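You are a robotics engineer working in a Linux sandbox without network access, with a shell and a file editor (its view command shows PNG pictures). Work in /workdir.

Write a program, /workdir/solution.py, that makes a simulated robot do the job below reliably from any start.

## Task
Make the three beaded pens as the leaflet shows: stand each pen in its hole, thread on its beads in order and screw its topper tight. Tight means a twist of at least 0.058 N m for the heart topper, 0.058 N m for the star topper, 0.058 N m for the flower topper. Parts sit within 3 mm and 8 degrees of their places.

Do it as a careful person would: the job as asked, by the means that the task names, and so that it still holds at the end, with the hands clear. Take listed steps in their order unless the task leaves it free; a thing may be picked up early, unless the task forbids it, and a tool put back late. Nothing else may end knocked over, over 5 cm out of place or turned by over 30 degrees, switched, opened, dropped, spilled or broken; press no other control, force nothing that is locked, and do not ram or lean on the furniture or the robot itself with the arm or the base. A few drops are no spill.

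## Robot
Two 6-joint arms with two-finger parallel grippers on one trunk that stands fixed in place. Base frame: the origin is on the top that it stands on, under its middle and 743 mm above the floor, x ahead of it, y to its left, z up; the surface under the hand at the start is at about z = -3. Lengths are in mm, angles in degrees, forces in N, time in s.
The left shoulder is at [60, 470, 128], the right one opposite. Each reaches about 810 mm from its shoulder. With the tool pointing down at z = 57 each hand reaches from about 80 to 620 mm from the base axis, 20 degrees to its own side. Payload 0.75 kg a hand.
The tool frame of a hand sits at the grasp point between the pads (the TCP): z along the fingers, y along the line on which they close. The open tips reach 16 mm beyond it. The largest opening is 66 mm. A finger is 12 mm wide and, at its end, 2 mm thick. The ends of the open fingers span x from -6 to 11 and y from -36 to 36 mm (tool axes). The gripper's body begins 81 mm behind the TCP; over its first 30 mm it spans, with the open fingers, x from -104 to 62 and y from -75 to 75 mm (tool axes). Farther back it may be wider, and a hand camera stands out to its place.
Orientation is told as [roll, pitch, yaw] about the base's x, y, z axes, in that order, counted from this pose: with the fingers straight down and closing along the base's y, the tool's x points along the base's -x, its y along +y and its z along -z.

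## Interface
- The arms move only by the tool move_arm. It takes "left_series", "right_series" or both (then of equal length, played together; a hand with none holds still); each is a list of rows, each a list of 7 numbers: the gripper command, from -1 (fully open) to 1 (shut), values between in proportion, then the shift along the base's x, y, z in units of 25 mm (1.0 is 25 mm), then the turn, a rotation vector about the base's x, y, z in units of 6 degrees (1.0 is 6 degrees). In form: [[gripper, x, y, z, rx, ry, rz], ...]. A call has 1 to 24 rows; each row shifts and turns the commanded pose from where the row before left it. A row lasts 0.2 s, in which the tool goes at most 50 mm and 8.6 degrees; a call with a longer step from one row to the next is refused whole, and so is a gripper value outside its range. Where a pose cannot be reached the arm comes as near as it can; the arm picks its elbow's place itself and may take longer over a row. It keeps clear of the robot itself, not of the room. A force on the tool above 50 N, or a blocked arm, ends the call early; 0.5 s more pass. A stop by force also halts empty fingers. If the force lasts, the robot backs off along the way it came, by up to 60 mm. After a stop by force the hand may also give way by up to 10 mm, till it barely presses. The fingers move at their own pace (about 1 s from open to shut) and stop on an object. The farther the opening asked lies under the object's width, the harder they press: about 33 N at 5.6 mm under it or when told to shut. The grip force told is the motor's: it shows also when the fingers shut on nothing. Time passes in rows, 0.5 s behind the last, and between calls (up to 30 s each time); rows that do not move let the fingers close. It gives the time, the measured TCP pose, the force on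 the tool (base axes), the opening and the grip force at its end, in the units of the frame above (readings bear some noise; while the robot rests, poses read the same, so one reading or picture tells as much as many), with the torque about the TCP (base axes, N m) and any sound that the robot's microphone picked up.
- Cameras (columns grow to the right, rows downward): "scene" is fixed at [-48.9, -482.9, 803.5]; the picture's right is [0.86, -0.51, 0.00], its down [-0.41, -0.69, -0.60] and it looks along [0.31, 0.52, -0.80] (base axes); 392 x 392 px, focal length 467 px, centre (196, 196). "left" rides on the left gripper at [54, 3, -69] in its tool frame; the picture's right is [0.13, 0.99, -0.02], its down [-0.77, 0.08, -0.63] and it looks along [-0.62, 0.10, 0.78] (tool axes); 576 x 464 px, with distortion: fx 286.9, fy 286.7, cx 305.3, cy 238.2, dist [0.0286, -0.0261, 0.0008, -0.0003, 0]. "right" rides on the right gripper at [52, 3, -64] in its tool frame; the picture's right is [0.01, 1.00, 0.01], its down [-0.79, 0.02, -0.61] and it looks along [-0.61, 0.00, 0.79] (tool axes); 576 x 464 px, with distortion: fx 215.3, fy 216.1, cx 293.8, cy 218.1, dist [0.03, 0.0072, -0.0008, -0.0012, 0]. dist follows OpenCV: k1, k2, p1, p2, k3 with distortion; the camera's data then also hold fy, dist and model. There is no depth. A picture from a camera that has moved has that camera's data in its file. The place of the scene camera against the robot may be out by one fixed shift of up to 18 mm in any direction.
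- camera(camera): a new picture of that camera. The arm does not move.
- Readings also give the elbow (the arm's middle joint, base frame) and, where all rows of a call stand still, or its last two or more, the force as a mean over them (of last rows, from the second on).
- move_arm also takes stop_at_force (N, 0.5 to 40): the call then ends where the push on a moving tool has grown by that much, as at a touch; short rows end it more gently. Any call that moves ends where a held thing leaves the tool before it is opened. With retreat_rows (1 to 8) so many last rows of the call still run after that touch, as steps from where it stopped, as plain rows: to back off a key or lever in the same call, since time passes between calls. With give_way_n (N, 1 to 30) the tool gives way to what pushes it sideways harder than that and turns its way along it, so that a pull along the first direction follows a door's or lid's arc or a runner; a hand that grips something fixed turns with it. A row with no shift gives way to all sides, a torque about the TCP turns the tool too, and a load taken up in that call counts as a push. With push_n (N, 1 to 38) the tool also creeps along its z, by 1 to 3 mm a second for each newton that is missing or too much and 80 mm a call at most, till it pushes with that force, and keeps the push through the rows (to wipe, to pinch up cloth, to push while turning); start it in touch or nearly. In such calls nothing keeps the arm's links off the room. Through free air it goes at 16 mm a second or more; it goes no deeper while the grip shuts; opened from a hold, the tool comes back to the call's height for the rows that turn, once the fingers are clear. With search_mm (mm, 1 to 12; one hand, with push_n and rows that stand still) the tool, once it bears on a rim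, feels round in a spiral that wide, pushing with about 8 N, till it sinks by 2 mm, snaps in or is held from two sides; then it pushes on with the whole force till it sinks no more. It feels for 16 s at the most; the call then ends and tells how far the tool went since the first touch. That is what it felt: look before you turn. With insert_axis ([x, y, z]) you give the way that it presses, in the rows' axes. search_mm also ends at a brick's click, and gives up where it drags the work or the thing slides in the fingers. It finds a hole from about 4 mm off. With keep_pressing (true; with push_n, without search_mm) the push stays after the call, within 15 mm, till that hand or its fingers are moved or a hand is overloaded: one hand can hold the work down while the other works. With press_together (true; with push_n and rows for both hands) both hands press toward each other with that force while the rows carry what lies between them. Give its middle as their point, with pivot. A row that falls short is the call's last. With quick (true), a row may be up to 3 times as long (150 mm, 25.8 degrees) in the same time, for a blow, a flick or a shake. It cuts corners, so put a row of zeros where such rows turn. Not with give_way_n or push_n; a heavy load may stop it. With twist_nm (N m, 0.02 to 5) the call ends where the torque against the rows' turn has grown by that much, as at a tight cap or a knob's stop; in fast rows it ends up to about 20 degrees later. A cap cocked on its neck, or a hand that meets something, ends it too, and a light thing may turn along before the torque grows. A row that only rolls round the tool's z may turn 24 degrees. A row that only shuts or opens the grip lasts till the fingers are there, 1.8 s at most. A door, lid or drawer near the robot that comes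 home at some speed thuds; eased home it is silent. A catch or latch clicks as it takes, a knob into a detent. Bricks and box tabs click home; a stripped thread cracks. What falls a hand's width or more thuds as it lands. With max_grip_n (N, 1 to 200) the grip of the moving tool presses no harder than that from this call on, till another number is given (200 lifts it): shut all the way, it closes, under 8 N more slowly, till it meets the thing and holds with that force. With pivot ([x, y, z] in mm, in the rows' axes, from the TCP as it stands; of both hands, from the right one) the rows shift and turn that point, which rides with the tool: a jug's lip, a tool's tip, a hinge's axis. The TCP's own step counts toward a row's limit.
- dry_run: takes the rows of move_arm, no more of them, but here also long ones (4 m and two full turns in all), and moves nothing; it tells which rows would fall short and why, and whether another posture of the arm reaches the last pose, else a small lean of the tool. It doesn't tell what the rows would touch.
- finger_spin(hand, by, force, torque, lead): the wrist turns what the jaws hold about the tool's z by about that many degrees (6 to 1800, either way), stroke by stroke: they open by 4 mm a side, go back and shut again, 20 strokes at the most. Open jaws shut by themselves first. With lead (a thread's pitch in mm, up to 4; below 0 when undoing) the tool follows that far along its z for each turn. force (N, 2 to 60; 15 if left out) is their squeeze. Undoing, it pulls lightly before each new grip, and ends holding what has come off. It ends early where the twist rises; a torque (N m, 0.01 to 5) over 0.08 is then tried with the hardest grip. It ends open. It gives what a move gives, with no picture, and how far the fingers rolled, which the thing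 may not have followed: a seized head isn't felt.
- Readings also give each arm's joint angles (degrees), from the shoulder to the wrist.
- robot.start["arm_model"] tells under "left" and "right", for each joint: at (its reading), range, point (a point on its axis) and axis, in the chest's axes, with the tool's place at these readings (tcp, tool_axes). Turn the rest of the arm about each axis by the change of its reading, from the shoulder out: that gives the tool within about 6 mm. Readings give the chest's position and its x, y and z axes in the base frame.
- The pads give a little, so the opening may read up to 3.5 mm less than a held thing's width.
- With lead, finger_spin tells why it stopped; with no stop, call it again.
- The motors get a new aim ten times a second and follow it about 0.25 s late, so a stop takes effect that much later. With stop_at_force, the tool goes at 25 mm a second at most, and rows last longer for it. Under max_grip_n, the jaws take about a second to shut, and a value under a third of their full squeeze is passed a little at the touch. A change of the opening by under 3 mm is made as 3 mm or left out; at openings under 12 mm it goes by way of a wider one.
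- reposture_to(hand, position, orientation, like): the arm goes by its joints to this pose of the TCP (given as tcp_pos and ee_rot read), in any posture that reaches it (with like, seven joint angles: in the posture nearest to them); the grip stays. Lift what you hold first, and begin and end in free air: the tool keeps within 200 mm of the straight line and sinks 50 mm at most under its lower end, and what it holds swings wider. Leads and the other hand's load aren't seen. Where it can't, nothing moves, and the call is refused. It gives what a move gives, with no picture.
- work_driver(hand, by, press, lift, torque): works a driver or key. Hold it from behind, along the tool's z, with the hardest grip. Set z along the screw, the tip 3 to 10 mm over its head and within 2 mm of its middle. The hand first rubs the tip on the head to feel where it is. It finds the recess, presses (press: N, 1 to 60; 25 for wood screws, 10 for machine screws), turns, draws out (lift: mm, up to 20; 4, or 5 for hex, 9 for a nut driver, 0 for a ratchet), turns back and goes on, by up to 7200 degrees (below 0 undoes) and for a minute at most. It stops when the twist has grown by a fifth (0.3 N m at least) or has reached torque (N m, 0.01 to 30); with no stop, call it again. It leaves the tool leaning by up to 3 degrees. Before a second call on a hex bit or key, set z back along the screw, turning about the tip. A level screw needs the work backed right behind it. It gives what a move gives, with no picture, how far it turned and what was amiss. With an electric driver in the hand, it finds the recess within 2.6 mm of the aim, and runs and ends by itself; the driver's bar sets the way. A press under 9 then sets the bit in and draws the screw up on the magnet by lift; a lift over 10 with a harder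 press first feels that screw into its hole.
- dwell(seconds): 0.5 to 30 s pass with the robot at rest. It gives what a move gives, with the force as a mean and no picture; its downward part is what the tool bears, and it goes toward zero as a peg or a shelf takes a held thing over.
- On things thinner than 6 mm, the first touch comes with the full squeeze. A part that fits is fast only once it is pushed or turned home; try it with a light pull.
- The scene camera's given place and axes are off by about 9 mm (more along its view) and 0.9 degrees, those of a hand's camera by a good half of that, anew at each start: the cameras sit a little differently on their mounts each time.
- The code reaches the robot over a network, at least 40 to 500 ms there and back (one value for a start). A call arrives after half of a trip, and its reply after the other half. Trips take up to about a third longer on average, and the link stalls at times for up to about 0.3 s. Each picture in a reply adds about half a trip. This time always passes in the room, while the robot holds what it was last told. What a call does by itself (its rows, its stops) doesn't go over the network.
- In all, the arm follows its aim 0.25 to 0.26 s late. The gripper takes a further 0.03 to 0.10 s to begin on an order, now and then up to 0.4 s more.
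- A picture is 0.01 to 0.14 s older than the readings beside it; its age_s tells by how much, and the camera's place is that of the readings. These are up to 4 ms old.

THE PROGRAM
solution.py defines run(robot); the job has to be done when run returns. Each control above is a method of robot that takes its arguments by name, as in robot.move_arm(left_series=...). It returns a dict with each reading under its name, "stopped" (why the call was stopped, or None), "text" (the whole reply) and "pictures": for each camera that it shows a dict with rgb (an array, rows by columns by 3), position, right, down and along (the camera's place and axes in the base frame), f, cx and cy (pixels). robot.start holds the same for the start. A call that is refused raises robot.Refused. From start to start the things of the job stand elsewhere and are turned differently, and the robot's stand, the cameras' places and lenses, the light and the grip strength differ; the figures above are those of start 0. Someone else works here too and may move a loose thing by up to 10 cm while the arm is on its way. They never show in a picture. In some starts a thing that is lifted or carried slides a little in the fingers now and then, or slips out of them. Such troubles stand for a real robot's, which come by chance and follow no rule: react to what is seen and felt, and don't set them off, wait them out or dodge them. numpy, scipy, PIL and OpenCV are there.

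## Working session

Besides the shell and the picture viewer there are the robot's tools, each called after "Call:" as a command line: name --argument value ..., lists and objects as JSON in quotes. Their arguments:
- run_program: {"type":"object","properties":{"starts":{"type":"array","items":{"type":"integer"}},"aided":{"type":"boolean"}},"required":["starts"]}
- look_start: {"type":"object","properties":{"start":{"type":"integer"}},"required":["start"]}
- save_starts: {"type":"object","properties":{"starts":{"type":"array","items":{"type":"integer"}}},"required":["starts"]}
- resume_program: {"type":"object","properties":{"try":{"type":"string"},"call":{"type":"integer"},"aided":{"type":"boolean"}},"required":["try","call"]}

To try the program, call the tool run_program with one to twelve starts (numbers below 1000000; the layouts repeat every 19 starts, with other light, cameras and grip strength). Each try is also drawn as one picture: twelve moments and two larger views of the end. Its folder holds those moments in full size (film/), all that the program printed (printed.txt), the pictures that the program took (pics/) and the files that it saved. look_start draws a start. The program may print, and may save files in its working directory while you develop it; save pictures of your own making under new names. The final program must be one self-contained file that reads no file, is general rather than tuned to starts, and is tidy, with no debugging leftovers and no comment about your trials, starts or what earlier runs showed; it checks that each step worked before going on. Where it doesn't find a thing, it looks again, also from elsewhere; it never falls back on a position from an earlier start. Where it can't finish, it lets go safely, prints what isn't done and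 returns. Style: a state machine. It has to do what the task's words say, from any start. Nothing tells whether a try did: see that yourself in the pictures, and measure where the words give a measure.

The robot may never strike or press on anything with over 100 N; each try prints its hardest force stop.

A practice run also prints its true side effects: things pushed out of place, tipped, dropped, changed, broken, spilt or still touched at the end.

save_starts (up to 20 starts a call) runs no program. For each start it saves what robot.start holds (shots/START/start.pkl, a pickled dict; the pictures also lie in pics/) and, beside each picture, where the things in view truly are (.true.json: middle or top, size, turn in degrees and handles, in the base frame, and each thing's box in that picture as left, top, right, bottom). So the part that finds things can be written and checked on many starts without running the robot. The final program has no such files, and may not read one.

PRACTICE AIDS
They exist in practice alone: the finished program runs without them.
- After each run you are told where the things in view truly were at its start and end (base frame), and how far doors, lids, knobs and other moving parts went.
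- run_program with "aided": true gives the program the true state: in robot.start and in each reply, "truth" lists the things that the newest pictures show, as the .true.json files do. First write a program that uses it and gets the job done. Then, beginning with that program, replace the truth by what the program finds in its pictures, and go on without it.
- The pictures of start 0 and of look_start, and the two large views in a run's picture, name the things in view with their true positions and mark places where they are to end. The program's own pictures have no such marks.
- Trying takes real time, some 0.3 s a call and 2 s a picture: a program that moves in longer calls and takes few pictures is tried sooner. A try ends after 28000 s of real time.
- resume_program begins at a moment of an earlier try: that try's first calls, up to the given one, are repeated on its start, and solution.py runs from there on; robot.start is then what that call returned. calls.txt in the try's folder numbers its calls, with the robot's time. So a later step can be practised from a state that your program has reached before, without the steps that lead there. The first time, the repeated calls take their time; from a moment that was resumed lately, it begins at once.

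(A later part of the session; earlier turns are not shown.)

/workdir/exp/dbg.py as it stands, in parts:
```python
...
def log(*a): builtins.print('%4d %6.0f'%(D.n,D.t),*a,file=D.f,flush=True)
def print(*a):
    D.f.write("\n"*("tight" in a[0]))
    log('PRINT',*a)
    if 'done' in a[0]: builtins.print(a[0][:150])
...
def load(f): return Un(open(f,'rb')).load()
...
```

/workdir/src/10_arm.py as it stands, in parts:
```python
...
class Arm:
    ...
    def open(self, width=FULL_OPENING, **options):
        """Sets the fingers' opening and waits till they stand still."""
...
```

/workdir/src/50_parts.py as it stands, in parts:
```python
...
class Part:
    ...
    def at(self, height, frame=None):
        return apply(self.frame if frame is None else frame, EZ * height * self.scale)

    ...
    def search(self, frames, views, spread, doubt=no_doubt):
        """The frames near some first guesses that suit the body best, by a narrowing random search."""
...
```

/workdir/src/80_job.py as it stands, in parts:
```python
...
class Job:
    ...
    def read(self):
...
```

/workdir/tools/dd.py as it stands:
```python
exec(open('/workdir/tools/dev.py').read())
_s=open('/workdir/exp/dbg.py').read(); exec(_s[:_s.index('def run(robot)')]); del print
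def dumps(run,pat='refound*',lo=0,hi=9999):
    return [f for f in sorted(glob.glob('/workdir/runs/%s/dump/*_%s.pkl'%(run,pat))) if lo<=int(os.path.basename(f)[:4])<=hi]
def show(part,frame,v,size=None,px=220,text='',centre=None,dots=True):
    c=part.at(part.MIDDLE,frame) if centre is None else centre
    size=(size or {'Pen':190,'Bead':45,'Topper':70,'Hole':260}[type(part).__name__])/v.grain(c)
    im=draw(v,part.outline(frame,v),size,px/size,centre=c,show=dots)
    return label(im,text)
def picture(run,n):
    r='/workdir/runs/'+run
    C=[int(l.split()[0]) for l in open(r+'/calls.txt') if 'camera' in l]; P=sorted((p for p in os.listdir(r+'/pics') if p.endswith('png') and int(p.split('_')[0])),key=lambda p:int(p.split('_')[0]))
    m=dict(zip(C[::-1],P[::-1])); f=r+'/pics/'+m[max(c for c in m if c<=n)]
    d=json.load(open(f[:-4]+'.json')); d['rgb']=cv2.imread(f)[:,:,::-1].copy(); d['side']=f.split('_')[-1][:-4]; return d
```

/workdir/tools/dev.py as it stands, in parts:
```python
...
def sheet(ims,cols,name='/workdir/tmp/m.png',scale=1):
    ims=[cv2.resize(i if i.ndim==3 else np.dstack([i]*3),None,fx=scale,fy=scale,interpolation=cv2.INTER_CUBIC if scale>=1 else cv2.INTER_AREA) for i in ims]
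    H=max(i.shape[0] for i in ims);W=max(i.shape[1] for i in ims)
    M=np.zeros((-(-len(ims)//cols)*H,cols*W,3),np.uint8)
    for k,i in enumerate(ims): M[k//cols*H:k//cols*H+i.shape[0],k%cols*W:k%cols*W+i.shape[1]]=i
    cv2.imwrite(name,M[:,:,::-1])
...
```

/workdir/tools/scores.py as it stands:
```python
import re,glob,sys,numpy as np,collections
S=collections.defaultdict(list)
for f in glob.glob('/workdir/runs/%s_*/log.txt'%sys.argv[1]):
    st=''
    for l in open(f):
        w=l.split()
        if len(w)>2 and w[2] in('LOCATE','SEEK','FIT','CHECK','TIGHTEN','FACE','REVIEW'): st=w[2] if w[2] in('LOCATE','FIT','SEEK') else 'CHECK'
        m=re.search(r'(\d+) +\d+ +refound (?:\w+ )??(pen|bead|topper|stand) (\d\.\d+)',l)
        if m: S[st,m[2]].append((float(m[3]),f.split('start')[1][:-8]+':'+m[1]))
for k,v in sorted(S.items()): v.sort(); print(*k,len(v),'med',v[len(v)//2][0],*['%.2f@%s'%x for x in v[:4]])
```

View /workdir/tmp/m1.png

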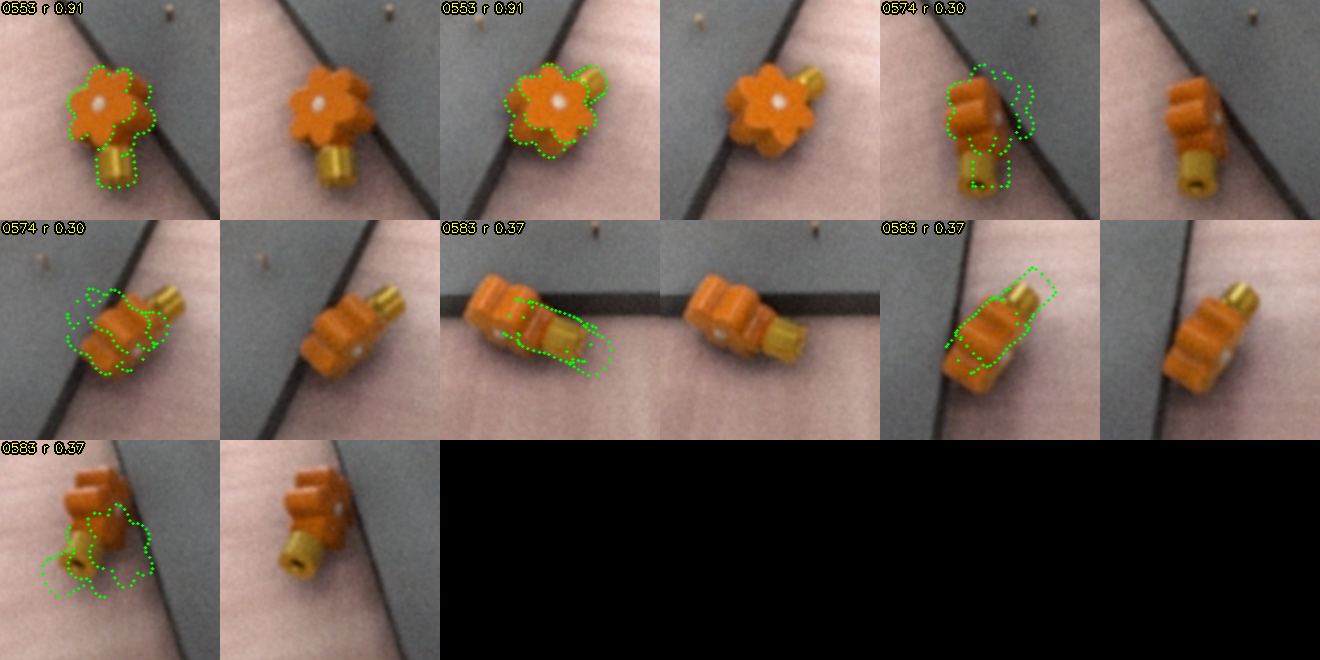

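View /workdir/tmp/m.png

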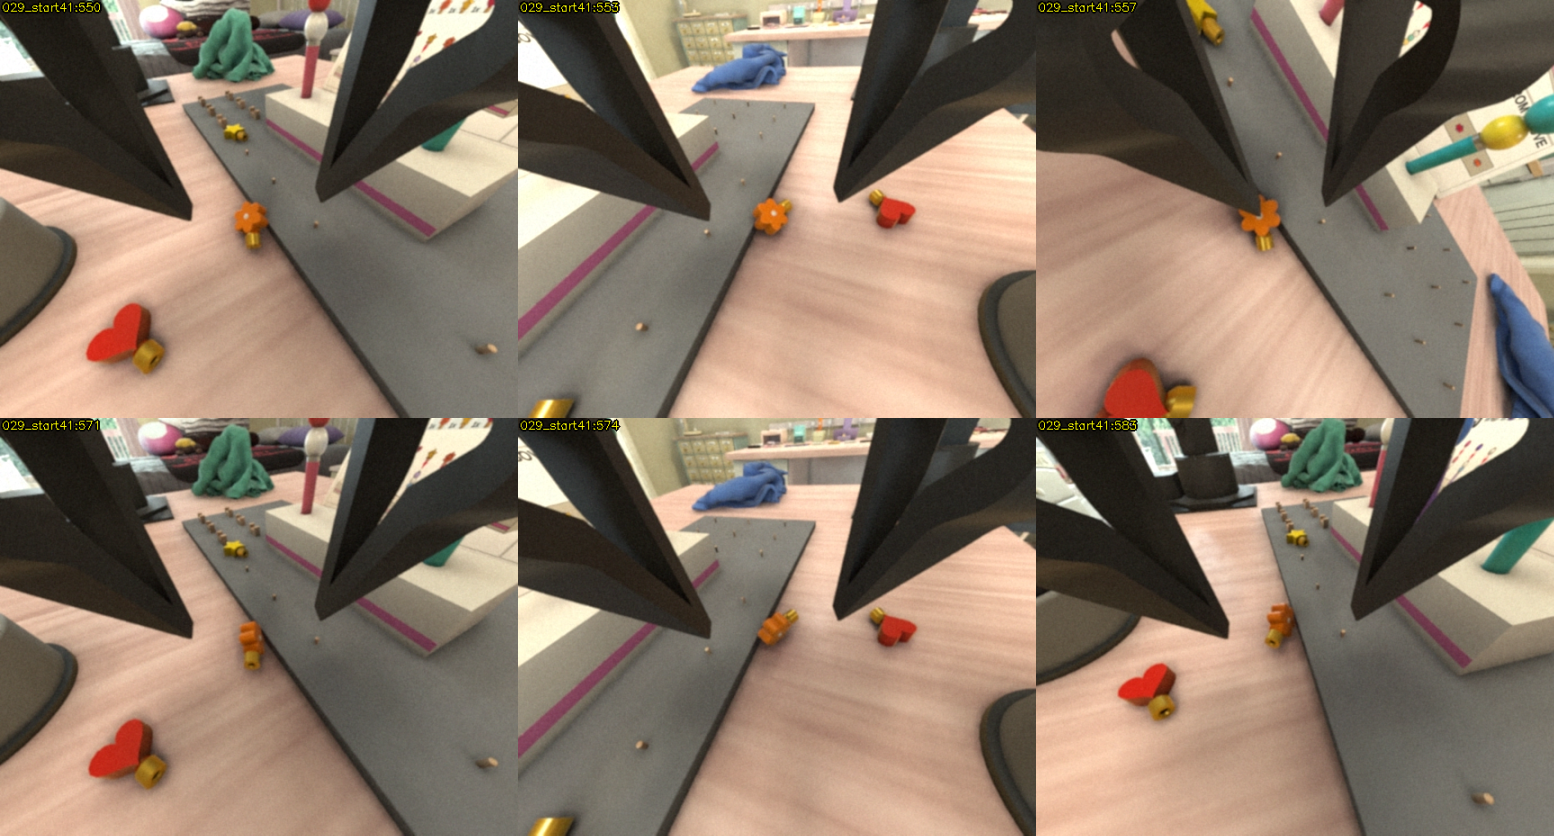

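```bash
cd /workdir && cat tools/ed.py tools/par.sh tools/t_find.py tools/t_false.py; grep -n "resting(" src/*.py
```

```text
def sub(p,old,new,count=1):
    p='/workdir/src/'+p if '/' not in p else p
    s=open(p).read(); assert old in s,(p,old); open(p,'w').write(s.replace(old,new,count))
def between(p,a,b,new):
    p='/workdir/src/'+p if '/' not in p else p
    s=open(p).read(); i=s.index(a); j=s.index(b,i) if b else len(s); open(p,'w').write(s[:i]+new+s[j:])
#!/bin/bash
# par.sh script : runs it on all 19 layouts in two processes
cd /workdir; export OMP_NUM_THREADS=1 OPENBLAS_NUM_THREADS=1
(python3 $1 tmp/m.png 0 1 2 3 4 5 6 7 8 9 > tmp/p1.txt 2>&1 & python3 $1 tmp/m2.png 10 11 12 13 14 15 16 17 18 > tmp/p2.txt 2>&1; wait); cat tmp/p1.txt tmp/p2.txt
exec(open('/workdir/tools/dev.py').read())
ims=[]
for k in map(int,sys.argv[2:]):
    arms,V,kit,P,T=survey(k); t0=time.time()
    lf=Leaflet(P,kit); rec=lf.read(V); B=clutter(kit,V)
    ch=Chart(kit,V); t1=time.time(); out=[]; parts=[]
    for part in [Pen(c,kit.scale) for c in PEN_COLOURS]+[Bead(c,kit.scale) for c in BEAD_COLOURS]+[Topper(c,kit.scale) for c in TOPPER_COLOURS]:
        ch.log=[]; part.frame=ch.find(part,Room(kit.table,[lf.box(),kit.board_box(),kit.stand_box()],[TRUNK_BALLS,B]+[p.balls() for p in parts]))
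        part.frame is not None and ch.log.append(part.fitted(part.frame,best_views(V,part.middle,4),part.SPREAD)[1])
        tr=[t for t in T if t['name']==str(part)]; ok=False
        if part.frame is not None:
            parts.append(part); c=part.at({'Pen':71.25,'Bead':0,'Topper':17}[type(part).__name__]); t=min(tr,key=lambda t:norm(c-t['centre']))
            ok=norm(c-t['centre'])<5 and (isinstance(part,Bead) or t['tilt']<20 or abs((np.degrees(np.arctan2(part.axis[1],part.axis[0]))+(270 if isinstance(part,Pen) else 90)-t['yaw']+180)%360-180)<8)
        else: t=tr[0]; part.frame=pose()
        o='%s%s %s'%(part.colour[:2],type(part).__name__[0],','.join('%.0f'%(100*g) for g in ch.log))
        if not ok:
            o='**'+o
            for v in best_views(V,t['centre'],4): ims.append(label(draw(v,part.outline(part.frame,v),*((200,1) if isinstance(part,Pen) else (66.7,3)),centre=t['centre']),'%d %s'%(k,part)))
        if not ok or ch.log[0]<part.LIKELY+.12: out.append(o)
    pickle.dump({'parts':[(type(p).__name__,p.colour,p.frame) for p in parts],'clutter':B,'recipe':rec},open('/workdir/tmp/parts_%d.pkl'%k,'wb'))
    print(k,'%.0fs %.0fs'%(t1-t0,time.time()-t1),rec and '|'.join(''.join(c[:2] for c in r) for r in rec),' '.join(out),flush=True)
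if ims: sheet(ims[:54],8,sys.argv[1],0.85)
exec(open('/workdir/tools/dev.py').read())
for k in map(int,sys.argv[2:]):
    sc,rec,V,T=scene_of(k); ch=Chart(sc.kit,V); room=sc.room(); o=[]; lo={}
    for part in {str(p):p for p in sc.parts}.values():
        n=type(part).__name__; lo[n]=min(lo.get(n,1),round(part.fitted(part.frame,best_views(V,part.middle,4),part.SPREAD)[1],2))
        sp=ch.peaks(part); best=0
        for spot in sp[room.free(sp+9*EZ)>3][:6]:
            f,s=part.found(part.resting(spot),V)
            if room.free(part.at(part.MIDDLE,f))>3: best=max(best,s)
        if best>.38: o.append('%s %.2f'%(part,best))
    print(k,lo,o,flush=True)
src/50_parts.py:92:    def resting(self, spot):
src/50_parts.py:327:    def resting(self, spot):
src/50_parts.py:328:        return np.r_[super().resting(spot), super().resting(spot + EZ * (self.CRADLED - self.LYING) * self.scale)]
src/50_parts.py:348:    def resting(self, spot):
src/50_parts.py:489:    def resting(self, spot):
src/50_parts.py:490:        frames = np.r_[super().resting(spot), pose(about(2, np.arange(0, 180, 20) * DEG), spot)]
src/55_chart.py:70:            frame, score = part.found(part.resting(spot), self.views)
```

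```bash
cd /workdir && python3 - <<'E'
import glob,re
import numpy as np
d=[]
for f in sorted(glob.glob('runs/029_*/log.txt')):
    base=None
    for l in open(f):
        if 'grasp' in l: base=None
        m=re.search(r'lift (\S+) by (\S+)',l)
        if m:
            F,b=map(float,m.groups())
            if base is None: base=F
            else:
                d.append((F-base,b))
                if F-base>4 or b<10: print(f,l.strip(),base)
d=np.array(d); print(len(d),d.mean(0),d.std(0),d.min(0),d.max(0))
E
grep STAND runs/029_*/log.txt | sed 's/  */ /g' | sed 's/:.*|//; s/runs.029_start//; s/.log.txt//' | cut -c1-100 | awk '{print $1, $(NF-7),$(NF-6),$(NF-5),$(NF-4),$(NF-3),$(NF-2),$(NF-1),$NF}' | head -70; python3 tools/scores.py 029
```

```text
runs/029_start9/log.txt 329    598   lift 20.8 by 1.9 9.6
154 [ 0.23831169 13.93766234] [1.39112204 1.31732107] [-2.9  1.9] [11.2 15.8]
11 14 874 1658 STAND [-2. 1. 0. 0.]
11: 7 01099 2150 STAND [1. 2. 0. 0.]
111166 111166 2285 STAND [-2. -1. 0. 0.] 111166 2285 STAND [-2. -1. 0. 0.]
33 671 1413 STAND [ 0. -2. 0. 1.]
33 16 717 1510 STAND [-2. 2. 0. -2.]
33: 25 719 1514 STAND [-2. 1. 0. 0.]
33 14 861 1842 STAND [-2. -1. 0. 0.]
36: 733 1511 STAND [ 0. -2. 0. 0.]
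40 632 1264 STAND [ 0. -2. 0. 0.]
40 40 928 1891 STAND [-1. 1. -1. 1.]
41 12 979 2064 STAND [-2. -2. 0. 1.]
41 41 985 2077 STAND [-2. 0. 0. 1.]
42 4 672 1204 STAND [2. 1. 0. 0.]
42: 737 1346 STAND [ 1. -2. 0. 1.]
42 17 836 1541 STAND [-2. 1. 0. 0.]
43 -3 630 1293 STAND [0. 2. 0. 0.]
43 5 952 2014 STAND [1. 2. 0. 0.]
43 11 91006 2127 STAND [-3. -3. 0. 1.]
44 2 805 1637 STAND [2. 0. 0. 0.]
44 19 824 1676 STAND [-2. -1. 0. -1.]
44 3 926 1900 STAND [0. 2. 0. 0.]
44 14 955 1958 STAND [-1. -2. 0. 1.]
45: 567 1254 STAND [ 2. -2. 0. 1.]
45: 45: 595 1323 STAND [-1. -2. -1. -1.]
45 4 616 1364 STAND [-2. -1. 1. -1.]
45: 45: 656 1453 STAND [-1. -2. 0. 0.]
45 1 779 1751 STAND [2. 0. 0. 0.]
45 16 824 1851 STAND [-2. 1. 0. 0.]
45: 6 825 1854 STAND [-3. 2. 0. 0.]
45: 45: 893 2048 STAND [1. 2. 0. 0.]
45 7 959 2187 STAND [-3. -3. 0. 1.]
45: 17 960 2189 STAND [-1. -2. 0. 1.]
45: 962 2193 STAND [ 2. 1. 0. -1.]
45: 45: 963 2195 STAND [-1. 2. 0. 0.]
9: 329 598 STAND [ 0. -1. 2. 1.]
9: 331 602 STAND [ 0. 0. -2. 0.]
9: 894 1658 STAND [ 4. 0. 0. -2.]
9 7 968 1801 STAND [0. 2. 0. 0.]
CHECK bead 90 med 0.91 0.66@41:431 0.77@42:274 0.77@42:311 0.78@41:272
CHECK pen 211 med 0.82 0.57@41:902 0.58@40:149 0.59@9:419 0.61@45:979
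CHECK stand 211 med 0.82 0.63@43:602 0.63@45:753 0.63@45:889 0.65@41:760
CHECK topper 101 med 0.82 0.00@36:696 0.00@41:652 0.00@41:710 0.57@33:1055
FIT bead 292 med 0.78 0.57@43:301 0.58@43:459 0.62@43:311 0.62@43:393
FIT pen 474 med 0.74 0.41@11:406 0.43@11:430 0.44@11:427 0.45@11:403
FIT stand 92 med 0.87 0.60@33:146 0.69@42:102 0.69@45:91 0.71@11:132
FIT topper 90 med 0.75 0.54@45:868 0.57@45:857 0.57@45:865 0.58@36:570
LOCATE bead 101 med 0.93 0.00@41:228 0.39@44:358 0.55@44:354 0.71@45:353
LOCATE pen 30 med 0.86 0.80@43:107 0.82@40:69 0.82@45:69 0.83@11:69
LOCATE topper 25 med 0.84 0.30@41:574 0.58@43:872 0.61@43:875 0.64@40:694
SEEK bead 2 med 0.97 0.82@41:236 0.97@44:453
SEEK topper 2 med 0.87 0.37@41:583 0.87@36:708
```

```bash
cd /workdir && tools/L 029_start11 290 450 | grep -v "refound white" | head -90
```

```text
 291 refound pink pen 0.75 [351.3 47.4 83.2] tilt 1 | err [ 1.3 -0.1 0.2] tilt 1
 291 gauge depth -18.0 aside 3.4 slant 10.5 left [348.6 48.7 180. ] tilt 11 | err [0.6 0.2 0. ] tilt 172
 297 settled [ 0.3 0.5 -0.8]
 299 refound pink pen 0.51 [351.2 47.7 83.2] tilt 1 | err [1.2 0.2 0.2] tilt 1
 299 gauge depth -1.4 aside 0.7 slant 0.9 left [351.4 49.2 163.5] tilt 2 | err [ 1.4 -0.2 -0.4] tilt 178
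 302 refound pink pen 0.61 [350.1 47.2 82.9] tilt 5 | err [ 0.1 -0.3 -0.1] tilt 2
 302 gauge depth 13.9 aside 6.0 slant 6.5 left [350.2 49. 148.3] tilt 2 | err [1.2 0.5 0.3] tilt 178
 315 settled [-0.6 0.1 -1.8]
 317 refound pink pen 0.50 [351.3 48.6 82.7] tilt 2 | err [ 0.3 1.1 -0.3] tilt 2
 317 gauge depth -0.5 aside 9.9 slant 5.3 left [345.4 42. 162.4] tilt 4 | err [1.4 0.5 0.4] tilt 173
 329 settled [ 2. -1.2 -0.7]
 331 refound pink pen 0.50 [351.3 48.5 82.7] tilt 2 | err [ 0.3 1. -0.3] tilt 2
 331 gauge depth -1.7 aside 2.4 slant 0.3 left [352.6 49.8 163.5] tilt 2 | err [0.6 0.3 0.5] tilt 178
 343 settled [-0.2 -0.1 -1.1]
 345 refound pink pen 0.50 [351.1 48.2 82.7] tilt 2 | err [ 1.1 0.7 -0.3] tilt 2
 345 gauge depth -1.3 aside 0.3 slant 0.9 left [350.2 51.2 163. ] tilt 3 | err [ 1.2 -0.2 -0. ] tilt 179
 348 refound pink pen 0.53 [349.5 53.8 82.6] tilt 6 | err [-0.5 5.3 -0.4] tilt 2
 348 gauge depth 13.5 aside 9.0 slant 3.2 left [349.2 50.7 148.7] tilt 3 | err [ 1.2 0.2 -0.3] tilt 179
 353 settled [ 0.4 -0.2 -1.1]
 355 refound pink pen 0.59 [349.4 49.7 82.9] tilt 3 | err [-0.6 1.3 -0.1] tilt 2
 355 gauge depth -0.5 aside 10.2 slant 5.4 left [348. 60.9 162.3] tilt 6 | err [1. 0.4 0.3] tilt 177
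 367 settled [-0.9 -0.6 -1.8]
 369 refound pink pen 0.50 [349.3 54.4 82.6] tilt 8 | err [-0.7 6.9 -0.4] tilt 2
 369 gauge depth 0.1 aside 14.5 slant 6.8 left [344.9 49.7 162.6] tilt 3 | err [ 0.8 0.2 -0.4] tilt 176
 381 settled [-0.2 0.3 -1.2]
 383 refound pink pen 0.50 [351. 48.2 83. ] tilt 2 | err [ 1. 0.7 -0. ] tilt 2
 383 gauge depth -0.5 aside 15.1 slant 6.6 left [346.5 65.5 162. ] tilt 8 | err [ 1.5 0. -0. ] tilt 176
 383 PRINT fit: the white bead does not go onto its seat
 383 RECOVER white bead
 385 FIT white bead
 393 refound pink pen 0.50 [348.4 46.6 82.9] tilt 6 | err [-1.6 -0.9 -0.1] tilt 2
 393 gauge depth -18.0 aside 10.9 slant 6.1 left [348.6 49.9 180.5] tilt 0 | err [1.6 0.4 0.5] tilt 176
 397 settled [ 0.1 -0.5 -0.2]
 399 refound pink pen 0.48 [351. 48.8 83. ] tilt 3 | err [1. 1.3 0. ] tilt 2
 399 gauge depth -1.3 aside 13.0 slant 6.9 left [340.3 43.9 163.6] tilt 6 | err [1.3 0.4 0.6] tilt 171
 401 settled [ 0.1 0.2 -0.8]
 403 refound pink pen 0.45 [351.1 49. 83. ] tilt 3 | err [ 1.1 1.5 -0. ] tilt 2
 403 gauge depth -1.8 aside 0.5 slant 0.3 left [350.9 53.3 163.7] tilt 3 | err [ 1.9 -0.2 0.7] tilt 176
 406 refound pink pen 0.41 [352.8 49.3 83. ] tilt 4 | err [ 0.8 0.8 -0. ] tilt 3
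 406 gauge depth 0.1 aside 0.2 slant 3.8 left [354.8 54.5 161.7] tilt 3 | err [ 1.8 -0. 0.7] tilt 175
 415 settled [ 0. -0.6 0. ]
 417 refound pink pen 0.46 [352.2 48.6 83. ] tilt 3 | err [0.2 0.1 0. ] tilt 2
 417 gauge depth -1.5 aside 1.6 slant 1.1 left [354.6 54.4 163.3] tilt 4 | err [ 1.6 -0.1 0.3] tilt 177
 425 settled [ 0.2 0.1 -0.4]
 427 refound pink pen 0.44 [352.4 48.7 83. ] tilt 3 | err [0.4 0.2 0. ] tilt 2
 427 gauge depth -2.8 aside 0.6 slant 1.5 left [355. 53. 164.7] tilt 4 | err [1. 0.5 0.7] tilt 177
 430 refound pink pen 0.43 [352.3 48.4 83. ] tilt 3 | err [ 0.3 -0.1 0. ] tilt 2
 430 gauge depth 12.7 aside 1.0 slant 1.8 left [354.6 50.6 149.2] tilt 4 | err [1.6 0.1 0.2] tilt 177
 433 CHECK white bead
 439 refound stand 0.87 
 439 refound pink pen 0.79 [352.1 48.8 83. ] tilt 3 | err [0.1 0.3 0. ] tilt 2
 439 LOCATE teal bead
 444 refound teal bead 1.00 [ 227.8 -233.3 4.8] tilt 0 | err [-1.2 0.2 0.8] tilt 0
 444 TAKE teal bead
 444 grasp right cost 0.1 z [ 0.1 0.1 -1. ] y [-0.5 0.8 -0. ] open 35 [ 227.8 -233.3 4.8] tilt 0 | err [-1.2 0.2 0.8] tilt 0
 449 above [ 227.7 -233.2 4.8] tilt 0 | err [-1.3 0.3 0.8] tilt 0
```

```bash
cd /workdir && tools/L 029_start44 345 460 | head -30;  tools/L 029_start33 1010 1080 | head -40
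```

```text
 349 refound stand 0.86 
 349 refound purple pen 0.85 [337.3 -49.5 83.2] tilt 2 | err [-0.8 0.1 0.6] tilt 1
 349 refound purple bead 0.92 [336. -49.7 121.8] tilt 3 | err [-1. -0. 0.3] tilt 1
 349 LOCATE white bead
 354 refound white bead 0.55 [ 359. -205.5 15.5] tilt 0 | err [ -7.1 -93.8 1.9] tilt 0
 358 refound white bead 0.39 [ 358.8 -205.7 15.8] tilt 0 | err [ -7.2 -94. 2.2] tilt 0
 358 PRINT locate: the white bead has to be looked for anew
 358 RECOVER white bead
 358 LOCATE white bead
 363 refound white bead 0.85 [ 205.3 -249.6 2.5] tilt 0 | err [-2.8 1. 1. ] tilt 0
 363 TAKE white bead
 363 grasp right cost 0.8 z [ 0.3 -0.1 -0.9] y [0.4 0.9 0. ] open 35 [ 205.3 -249.7 2.5] tilt 0 | err [-2.8 1. 1. ] tilt 0
 368 above [ 205.4 -249.4 2.5] tilt 0 | err [-2.7 1.3 1. ] tilt 0
 370 lift 10.4 by 14.8
 371 settled [ 0.4 0. -0.6]
 374 lift 10.2 by 14.8
 375 held 17.9 exp 19.3
 375 FIT white bead
 380 refound white bead 0.78 [338.8 19.7 184.6] tilt 8 | err [-0.3 -0.6 0.1] tilt 0
 380 refound teal pen 0.75 [337.8 19.2 83.1] tilt 1 | err [-0.2 0.9 0.6] tilt 1
 380 gauge depth -20.2 aside 1.1 slant 0.6 left [338.9 19.7 184.6] tilt 0 | err [-0.2 -0.7 0.1] tilt 0
 382 settled [ 0.1 -0.2 0.3]
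 384 refound white bead 0.74 [338.7 18.5 167.2] tilt 0 | err [-0.3 0.2 0.7] tilt 0
 384 refound teal pen 0.79 [337.8 18.9 83.1] tilt 0 | err [-0.2 0.6 0.6] tilt 1
 384 gauge depth -2.9 aside 0.5 slant 0.6 left [338.7 18.5 167.3] tilt 0 | err [-0.3 0.2 0.8] tilt 0
 387 refound white bead 0.76 [339. 17.9 151.6] tilt 0 | err [-0. -0.4 0.1] tilt 0
 387 refound teal pen 0.80 [338. 18.4 83.1] tilt 1 | err [-0.1 0.1 0.6] tilt 1
 387 gauge depth 12.8 aside 0.7 slant 1.1 left [339. 17.9 151.6] tilt 0 | err [-0.1 -0.4 0.1] tilt 0
 390 CHECK white bead
 395 refound stand 0.83 
1015 2172 the heart topper is tight at 0.11 N m
1030 2215 stand 0.79 
1030 2215 purple pen 0.82 [280.7 -28.4 83.9] tilt 2 | err [-0.2 0.5 0.1] tilt 2
1030 2215 flower topper 0.84 [282.9 -27.7 163. ] tilt 2 | err [-0. 0.2 0.2] tilt 2
1034 2226 [282.6 -27.8 163. ] tilt 2 | err [-0.4 0.1 0.2] tilt 2
1037 2233 [-0.1 -0.4 0.1]
1047 2251 stand 0.83 
1047 2251 purple pen 0.85 [280.7 -29.2 83.9] tilt 2 | err [-0.3 -0.4 0.1] tilt 2
1047 2251 flower topper 0.86 [282.9 -29. 163.3] tilt 2 | err [-0.1 -0.1 0.5] tilt 2
1047 2251 star topper
1051 2258 stand 0.71 
1051 2258 teal pen 0.74 [283. 36.5 83.8] tilt 2 | err [ 0.1 -0.6 0. ] tilt 2
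1051 2258 star topper 0.81 [280.6 37.5 163.7] tilt 3 | err [-0.3 -0.6 0.8] tilt 2
1051 2258 heart topper
1055 2265 stand 0.73 
1055 2265 pink pen 0.77 [290.5 102.4 83.8] tilt 2 | err [-0.5 1.3 -0. ] tilt 1
1055 2265 heart topper 0.57 [294.2 100.6 161.8] tilt 8 | err [ 2.2 -0.6 -0.1] tilt 1
1060 2280 [294.4 101. 161.8] tilt 8 | err [ 2.5 -0.1 -0.1] tilt 1
1065 2290 [-0. -0.3 0.3]
1070 2298 heart topper
1076 2315 stand 0.82 
1076 2315 pink pen 0.82 [291. 102.3 83.8] tilt 3 | err [ 0.1 0.2 -0.1] tilt 2
1076 2315 heart topper 0.82 [293.5 102.1 161.8] tilt 2 | err [-0.4 -0. -0. ] tilt 2
1076 2315 heart topper
1078 2325 all three pens are done
```

```bash
cd /workdir && cat > tools/see2.py <<'E'
# see2.py run pattern calls...
exec(open('/workdir/tools/dd.py').read())
ims=[]
for n in map(int,sys.argv[3:]):
  for f in dumps(sys.argv[1],'refound_'+sys.argv[2],n,n):
    part,views,spread,guesses,(frame,score)=load(f)
    for v in views[:3]:
        c=part.at(90,frame) if isinstance(part,Pen) and part.fitted_in else None
        ims.append(show(part,frame,v,text='%s %s %.2f'%(os.path.basename(f)[:4],v.arm.side[0],score),centre=c,px=380,size=140 if isinstance(part,Pen) else None))
        ims.append(show(part,frame,v,centre=c,dots=False,px=380,size=140 if isinstance(part,Pen) else None))
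sheet(ims[:30],4)
E
python3 tools/see2.py 029_start11 pink_pen 299 302 369
```

```text
(no output)
```

View /workdir/tmp/m.png

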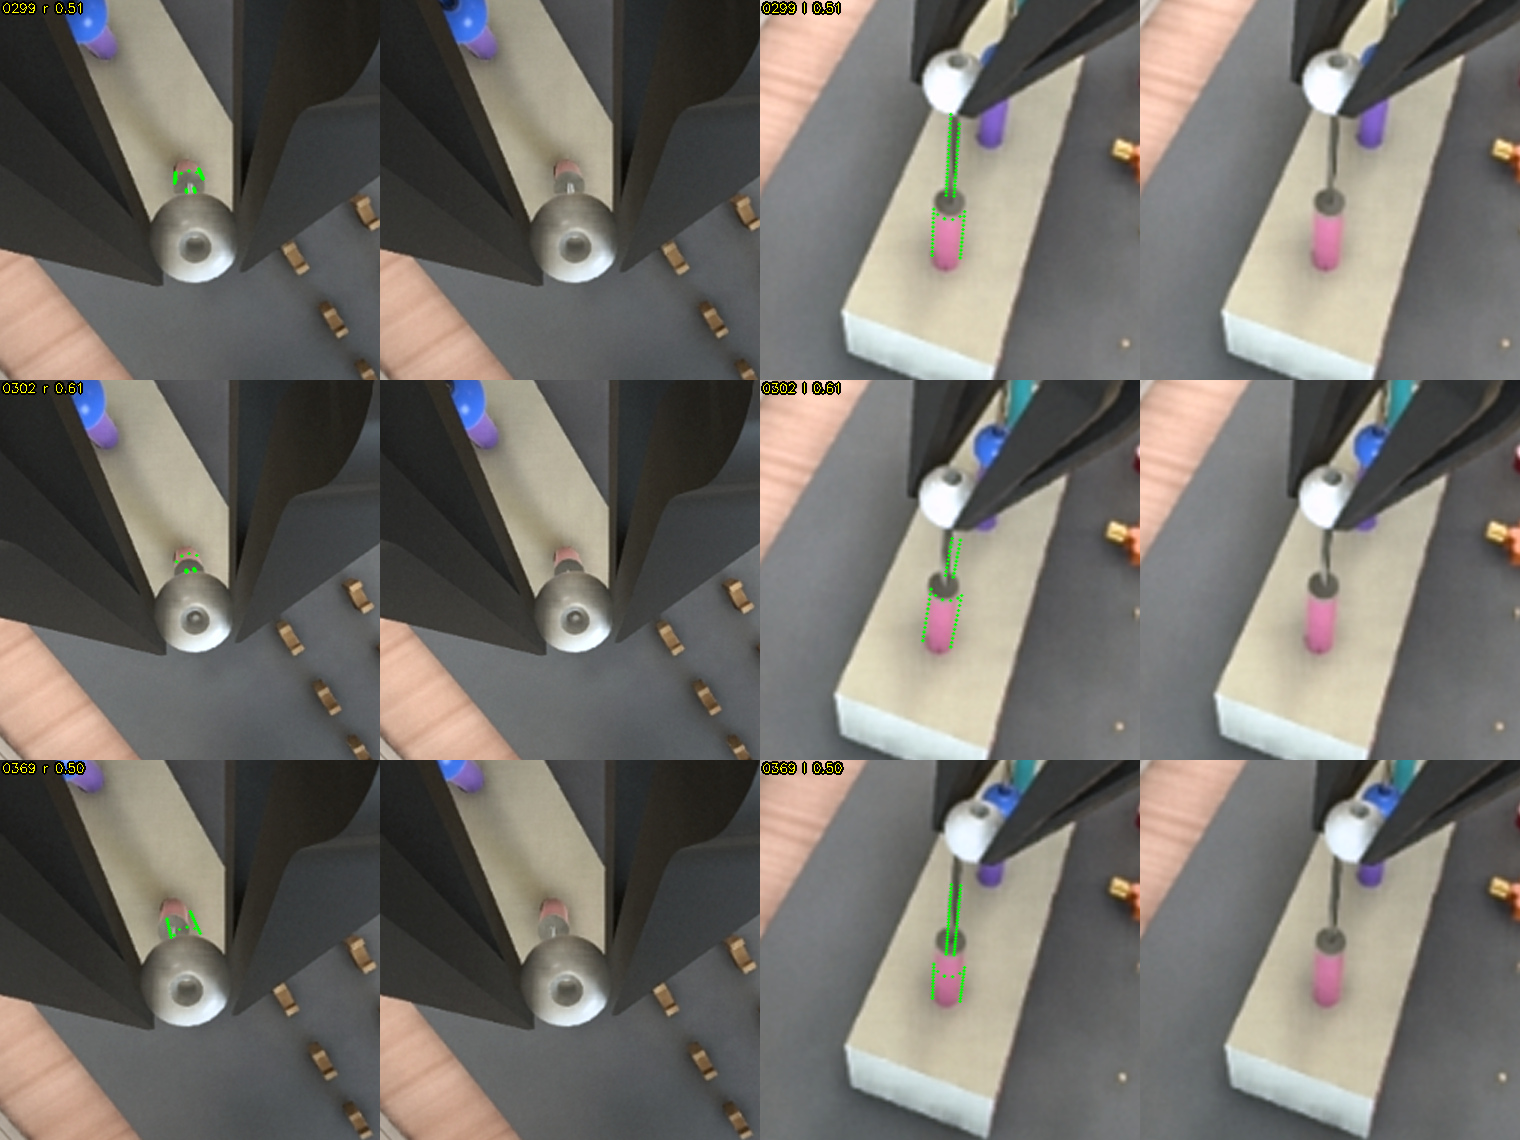

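```bash
cd /workdir && cat src/05_colours.py src/30_fit.py; sed -n 1,110p src/20_camera.py
```

```text
# --------------------------------------------------------------------------- colours

# Hue and its tolerance in degrees, least and most saturation, and least brightness of each
# paint, in a picture that shows the board as a middle grey.
PAINTS = {
    "any": (0, 999, -1, 2, -1),
    "white": (0, 999, -1, 0.35, 0.22),
    "red": (357, 19, 0.58, 2, 0.10),
    "pink": (334, 28, 0.28, 0.68, 0.14),
    "purple": (270, 30, 0.22, 2, 0.12),
    "blue": (217, 20, 0.33, 2, 0.12),
    "teal": (168, 32, 0.30, 2, 0.10),
    "yellow": (50, 19, 0.50, 2, 0.14),
    "orange": (22, 15, 0.50, 2, 0.14),
    "brass": (38, 22, 0.48, 2, 0.14),
}
PAINT = {name: index for index, name in enumerate(PAINTS)}
SHADES = {"white": (1, 1, 1), "red": (1, 0.18, 0.2), "pink": (1, 0.42, 0.62), "purple": (0.72, 0.48, 1),
          "blue": (0.32, 0.56, 1), "teal": (0.32, 1, 0.9), "yellow": (1, 0.84, 0.2), "orange": (1, 0.5, 0.22)}
WOODY_PAINTS = [PAINT["yellow"], PAINT["orange"], PAINT["brass"]]


def ramp(value, middle, width):
    return np.clip((value - middle) / width + 0.5, 0, 1)


def hsv(colours):
    flat = np.asarray(colours, np.float32).reshape(1, -1, 3)
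    return np.moveaxis(cv2.cvtColor(flat, cv2.COLOR_RGB2HSV).reshape(np.shape(colours)), -1, 0)


def likeness(colours, paints):
    """How well colours suit rows of a palette, from 0 to 1."""
    hue, saturation, value = hsv(colours)
    middle, tolerance, pale, rich, dark = np.moveaxis(paints, -1, 0)
    return (ramp(tolerance, np.abs((hue - middle + 180) % 360 - 180), 10) * ramp(value, dark, 0.08)
            * ramp(saturation, pale, 0.14) * ramp(rich, saturation, 0.1))


def named(colours, names):
    """Shares out some paint names among as many colours. Also tells the worst mismatch, as an angle."""
    mismatch = angle_between(np.array(colours)[:, None], [SHADES[name] for name in names])
    rows, chosen = linear_sum_assignment(mismatch ** 2)
    return [names[k] for k in chosen], mismatch[rows, chosen].max()

# --------------------------------------------------------------------------- fitting shapes to pictures

class Outline(NamedTuple):
    """Points on a shape's edges as one camera sees them."""

    points: np.ndarray
    outward: np.ndarray     # normals of the planes in which the camera's rays graze the edges
    seen: np.ndarray
    paints: np.ndarray      # what lies on the inner side

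    @staticmethod
    def of(points, outward, seen=True, paint="any"):
        points, outward = np.broadcast_arrays(points, outward)
        shape = points.shape[:-1]
        return Outline(points, outward, np.broadcast_to(seen, shape), np.full(shape, PAINT[paint]))

    @staticmethod
    def joined(outlines):
        return Outline(*(np.concatenate(field, axis) for field, axis in zip(zip(*outlines), (-2, -2, -1, -1))))

    def placed(self, frames, scale):
        axes = transposed(frames[..., :3, :3])
        return self._replace(points=scale * self.points @ axes + frames[..., None, :3, 3], outward=self.outward @ axes)

    def shifted(self, by):
        return self._replace(points=self.points + by)

    def only(self, which):
        return self._replace(seen=self.seen & which)


def eye_in(frames, scale, view):
    """The camera's place in a shape's own frame and size, shaped to go with rows of points."""
    return (view.place - frames[..., None, :3, 3]) @ frames[..., :3, :3] / scale


def rim(eye, points, tangents, outward, seen=True, paint="any"):
    """Sharp edges; outward only tells which side is the outer one."""
    normals = unit(np.cross(tangents, points - eye))
    return Outline.of(points, normals * np.where(dot(normals, outward) < 0, -1, 1)[..., None], seen, paint)


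def circle(eye, middle, radius, count, outward=0.0, paint="any"):
    spokes = ring(count)
    return rim(eye, middle + radius * spokes, np.cross(EZ, spokes), spokes + outward, True, paint)


def rectangle(eye, half, height, count):
    """A level rectangle, and which of its sides face the camera."""
    sides = np.repeat(ring(4), count, 0)
    tangents = np.cross(EZ, sides)
    points = (sides + tangents * np.tile(np.linspace(-0.94, 0.94, count), 4)[:, None]) * [*half, 0] + height * EZ
    return rim(eye, points, tangents, sides), dot(eye - points, sides) > 0


def flanks(eye, heights, radii, paint="any"):
    """Both flanks of something round the z axis."""
    heights, radii = (np.repeat(column, 2)[:, None] for column in np.broadcast_arrays(heights, radii))
    toward = eye * [1, 1, 0]
    near = np.minimum(radii / norm(toward)[..., None], 0.9)
    outward = unit(toward) * near + np.cross(EZ, unit(toward)) * np.sqrt(1 - near ** 2) * np.resize([1, -1], radii.shape)
    return Outline.of(heights * EZ + radii * outward, outward, near[..., 0] < 0.6, paint)


def nudged(frames, values):
    """Frames shifted and turned in their own axes."""
    return frames @ pose(turn(values[..., 3:6]), values[..., :3])


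def crosses_box(start, ends, half):
    """Whether the lines from start to ends pass through a box round the origin."""
    with np.errstate(divide="ignore", invalid="ignore"):
        a, b = (-half - start) / (ends - start), (half - start) / (ends - start)
    return np.maximum(np.minimum(a, b).max(-1), 0) < np.minimum(np.maximum(a, b).min(-1), 1)


def crosses_balls(start, ends, balls):
    """Whether the lines from start to ends pass through any of some balls on their way."""
    centres, length = balls[:, :3] - start, norm(ends - start)[..., None]
    along = (ends - start) / length @ centres.T
    return np.any((along > 0) & (along < length + balls[:, 3]) & (dot(centres, centres) - along ** 2 < balls[:, 3] ** 2), -1)


def contrast(inner, outer):
    change = inner - outer
    return norm(change - 0.5 * change.mean(-1, keepdims=True))


def both_sides(profiles):
    """The mean colours just before and just behind each step of some profiles."""
    return ((profiles[:, :-6] + 2 * profiles[:, 1:-5] + 2 * profiles[:, 2:-4]) / 5,
            (profiles[:, 6:] + 2 * profiles[:, 5:-1] + 2 * profiles[:, 4:-2]) / 5)


def edge_offsets(view, pixels, normals, paints, reach):
    """Where along its normal each outline pixel finds an edge, and how clear that edge is."""
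    steps = np.arange(-reach - 2, reach + 2.01, 0.5)
    colours = view.colours(pixels[:, None] + normals[:, None] * steps[:, None])
    light = colours ** 2.2      # only in linear light does blur leave an edge in its place
    light *= np.ptp(colours, axis=1, keepdims=True) / (np.ptp(light, axis=1, keepdims=True) + 1e-6)
    inner, outer = both_sides(colours)
    strength, rise, offsets = contrast(inner, outer), contrast(*both_sides(light)), steps[3:-3]
    suits = ndimage.maximum_filter1d(view.likeness(inner, paints[:, None]), 3, origin=1)
    score = (np.sqrt(strength) * np.exp(-0.5 * (offsets / reach) ** 2)
             * (0.15 + suits) * (1.5 - view.likeness(outer, paints[:, None])))
    peak = (rise[:, 1:-1] >= rise[:, :-2]) & (rise[:, 1:-1] > rise[:, 2:])
    rows, best = np.arange(len(pixels)), (score[:, 1:-1] * peak).argmax(1) + 1
    before, top, after = (rise[rows, best + k] for k in (-1, 0, 1))
    between = np.clip((after - before) / np.maximum(4 * top - 2 * before - 2 * after, 1e-6), -0.5, 0.5)
    clear = ramp(strength[rows, best], 0.045, 0.05) * peak.any(1) * (0.3 + 0.7 * suits[rows, best])
    return offsets[best] + 0.5 * between, clear


class Fit:
    """Fits the free values of outline(values, view) to the edges in some views.

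    The values start at zero and are expected within about spread. share tells how much of the
    outline ends on an edge.
    """

    def __init__(self, views, outline, spread, reaches=(5, 3, 2, 1.5)):
        spread = np.asarray(spread, float)
        self.values, self.share = np.zeros(len(spread)), 0.0
        for reach in reaches:
            found = [self.measure(view, outline, spread, reach) for view in views]
            slopes, offsets, clear = (np.concatenate(part) for part in zip(*found))
            if len(offsets) < 6:
                return
            change = np.zeros(len(spread))
            for softness in np.geomspace(1.5 * reach, max(0.35 * reach, 0.7), 5):
                weights = clear / (1 + ((offsets - slopes @ change) / softness) ** 2) ** 2
                system = slopes.T * weights @ slopes + np.eye(len(spread))
                change = np.linalg.solve(system, slopes.T * weights @ offsets - self.values / spread)
            self.values = self.values + change * spread
            self.share = np.mean(clear * (np.abs(offsets - slopes @ change) < 1.0))

    def measure(self, view, outline, spread, reach):
        points, outward, seen, paints = outline(self.values, view)
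        seen = seen & view.sees(points)
        if not seen.any():
            return np.zeros((0, len(spread))), np.zeros(0), np.zeros(0)
        points, outward = points[seen], outward[seen]
        pixels = view.project(points)
        along = unit(view.project(points + 0.05 * unit(np.cross(outward, points - view.place))) - pixels)
        normals = unit(across(view.project(points + 0.05 * outward) - pixels, along))
        moved = [outline(self.values + step, view).points[seen] for step in np.diag(spread) * 1e-4]
        slopes = dot(view.project(np.array(moved)) - pixels, normals).T / 1e-4
        offsets, clear = edge_offsets(view, pixels, normals, paints[seen], reach)
        return slopes, offsets, clear


# --------------------------------------------------------------------------- cameras

def camera_pose(picture):
    axes = np.array([picture["right"], picture["down"], picture["along"]], float).T
    return pose(Rotation.from_matrix(axes).as_matrix(), picture["position"])


class View:
    """A hand camera's picture with the true pose of the camera and of the tool."""

    def __init__(self, picture, arm):
        self.arm, self.opening = arm, arm.opening
        self.rgb = np.ascontiguousarray(picture["rgb"], np.uint8)
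        self.focal = np.array([picture["f"], picture.get("fy", picture["f"])])
        self.centre = np.array([picture["cx"], picture["cy"]]) - 0.5
        self.distortion = np.array(picture.get("dist", np.zeros(5)), float)
        self.read_joints, self.read_pose = arm.read_joints(), camera_pose(picture)
        self.hiding = Room()
        self.locate()

    def locate(self):
        arm = self.arm
        self.pose = arm.correction(self.read_joints) @ self.read_pose @ arm.mount
        self.tool = self.pose @ inverse(arm.eye)
        self.place, self.clear = self.pose[:3, 3], None

    def amended(self, shift=np.zeros(3), balls=()):
        """The same view, taken from a slightly different place or with more balls in its way."""
        view = copy.copy(self)
        view.pose, view.tool, view.place = shifted(self.pose, shift), shifted(self.tool, shift), self.place + shift
        view.hiding = copy.copy(self.hiding)
        view.hiding.balls = np.concatenate([self.hiding.balls, *balls])
        return view

    def distort(self, flat):
        k1, k2, p1, p2, k3 = self.distortion
        x, y = flat[..., 0], flat[..., 1]
        r = np.minimum(x * x + y * y, 4.0)
        bend = np.stack([2 * p1 * x * y + p2 * (r + 2 * x * x), p1 * (r + 2 * y * y) + 2 * p2 * x * y], -1)
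        return flat * (1 + r * (k1 + r * (k2 + r * k3)))[..., None] + bend * (r < 4)[..., None]

    def flatten(self, pixels):
        """Pixels as points of the undistorted plane at unit distance."""
        seen = (np.asarray(pixels, float) - self.centre) / self.focal
        flat = seen
        for _ in range(12):
            flat = flat + 0.8 * (seen - self.distort(flat))
        return flat

    def project(self, points):
        local = (np.asarray(points, float) - self.place) @ self.pose[:3, :3]
        flat = local[..., :2] / np.maximum(local[..., 2:], 1e-3)
        return np.clip(self.distort(np.clip(flat, -20, 20)) * self.focal + self.centre, -1e4, 1e4)

    def rays(self, pixels):
        flat = self.flatten(pixels)
        return unit(np.concatenate([flat, np.ones_like(flat[..., :1])], -1)) @ self.pose[:3, :3].T

    def clear_of_fingers(self, margin):
        """Mask of the pixels that lie more than margin from the hand's own fingers."""
        mask = np.ones(self.rgb.shape[:2], np.uint8)
        for side, piece in itertools.product((1, -1), (FINGER, CARRIAGE)):
            corners = (piece + EY * self.opening / 2) * [1, side, 1]
            outline = cv2.convexHull(self.project(apply(self.tool, corners)).round().astype(np.int32))
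            cv2.fillConvexPoly(mask, outline, 0)
            cv2.polylines(mask, [outline], True, 0, 2 * margin + 1)
        return mask > 0

    def shows(self, pixels):
        """Whether pixels lie within the picture and off the fingers."""
        if self.clear is None:
            self.clear = np.pad(self.clear_of_fingers(3)[2:-2, 2:-2], 2)
        height, width = self.clear.shape
        spots = np.clip(np.round(pixels), 0, [width - 1, height - 1]).astype(int)
        return self.clear[spots[..., 1], spots[..., 0]]

    def sees(self, points):
        """Whether points are in the picture, with no finger, box or ball of self.hiding before them."""
        pixels = self.project(points)
        between = np.abs((points - self.tool[:3, 3]) @ self.tool[:3, 1]) < self.opening / 2 + 1.5
        inside = np.all((pixels > 2) & (pixels < np.array(self.rgb.shape[1::-1]) - 3), -1)
        return (self.shows(pixels) | between & inside) & ~self.hiding.hides(self.place, points)

    def grain(self, points):
        """The size of a pixel at points."""
        return np.maximum((points - self.place) @ self.pose[:3, 2], 20) / self.focal[0]

    def likeness(self, colours, paints):
        return likeness(colours, self.arm.palette[paints])

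    def colours(self, pixels):
        """White-balanced colours at pixels."""
        grid = np.asarray(pixels, np.float32).reshape(-1, np.shape(pixels)[-2], 2)
        seen = cv2.remap(self.rgb, grid, None, cv2.INTER_LINEAR, borderMode=cv2.BORDER_REPLICATE)
        return seen.reshape(np.shape(pixels)[:-1] + (3,)) * self.arm.gains

    def on_plane(self, pixels, point, normal=EZ):
        rays = self.rays(pixels)
        return self.place + rays * ((point - self.place) @ normal / (rays @ normal))[..., None]


def meet(origins, rays, groups=None, weights=1.0):
    """The point nearest to a bundle of rays, or one such point for each group of them."""
    index = np.zeros(len(rays), int) if groups is None else groups
    pull = (np.eye(3) - rays[:, :, None] * rays[:, None, :]) * np.reshape(weights, (-1, 1, 1))
    a, b = np.zeros((index.max() + 1, 3, 3)), np.zeros((index.max() + 1, 3))
    np.add.at(a, index, pull + 1e-8 * np.eye(3))
    np.add.at(b, index, (pull @ origins[..., None])[..., 0] + 1e-8 * (origins + 300 * rays))
    points = np.linalg.solve(a + 1e-12 * np.eye(3), b[..., None])[..., 0]
    return points[0] if groups is None else points
```

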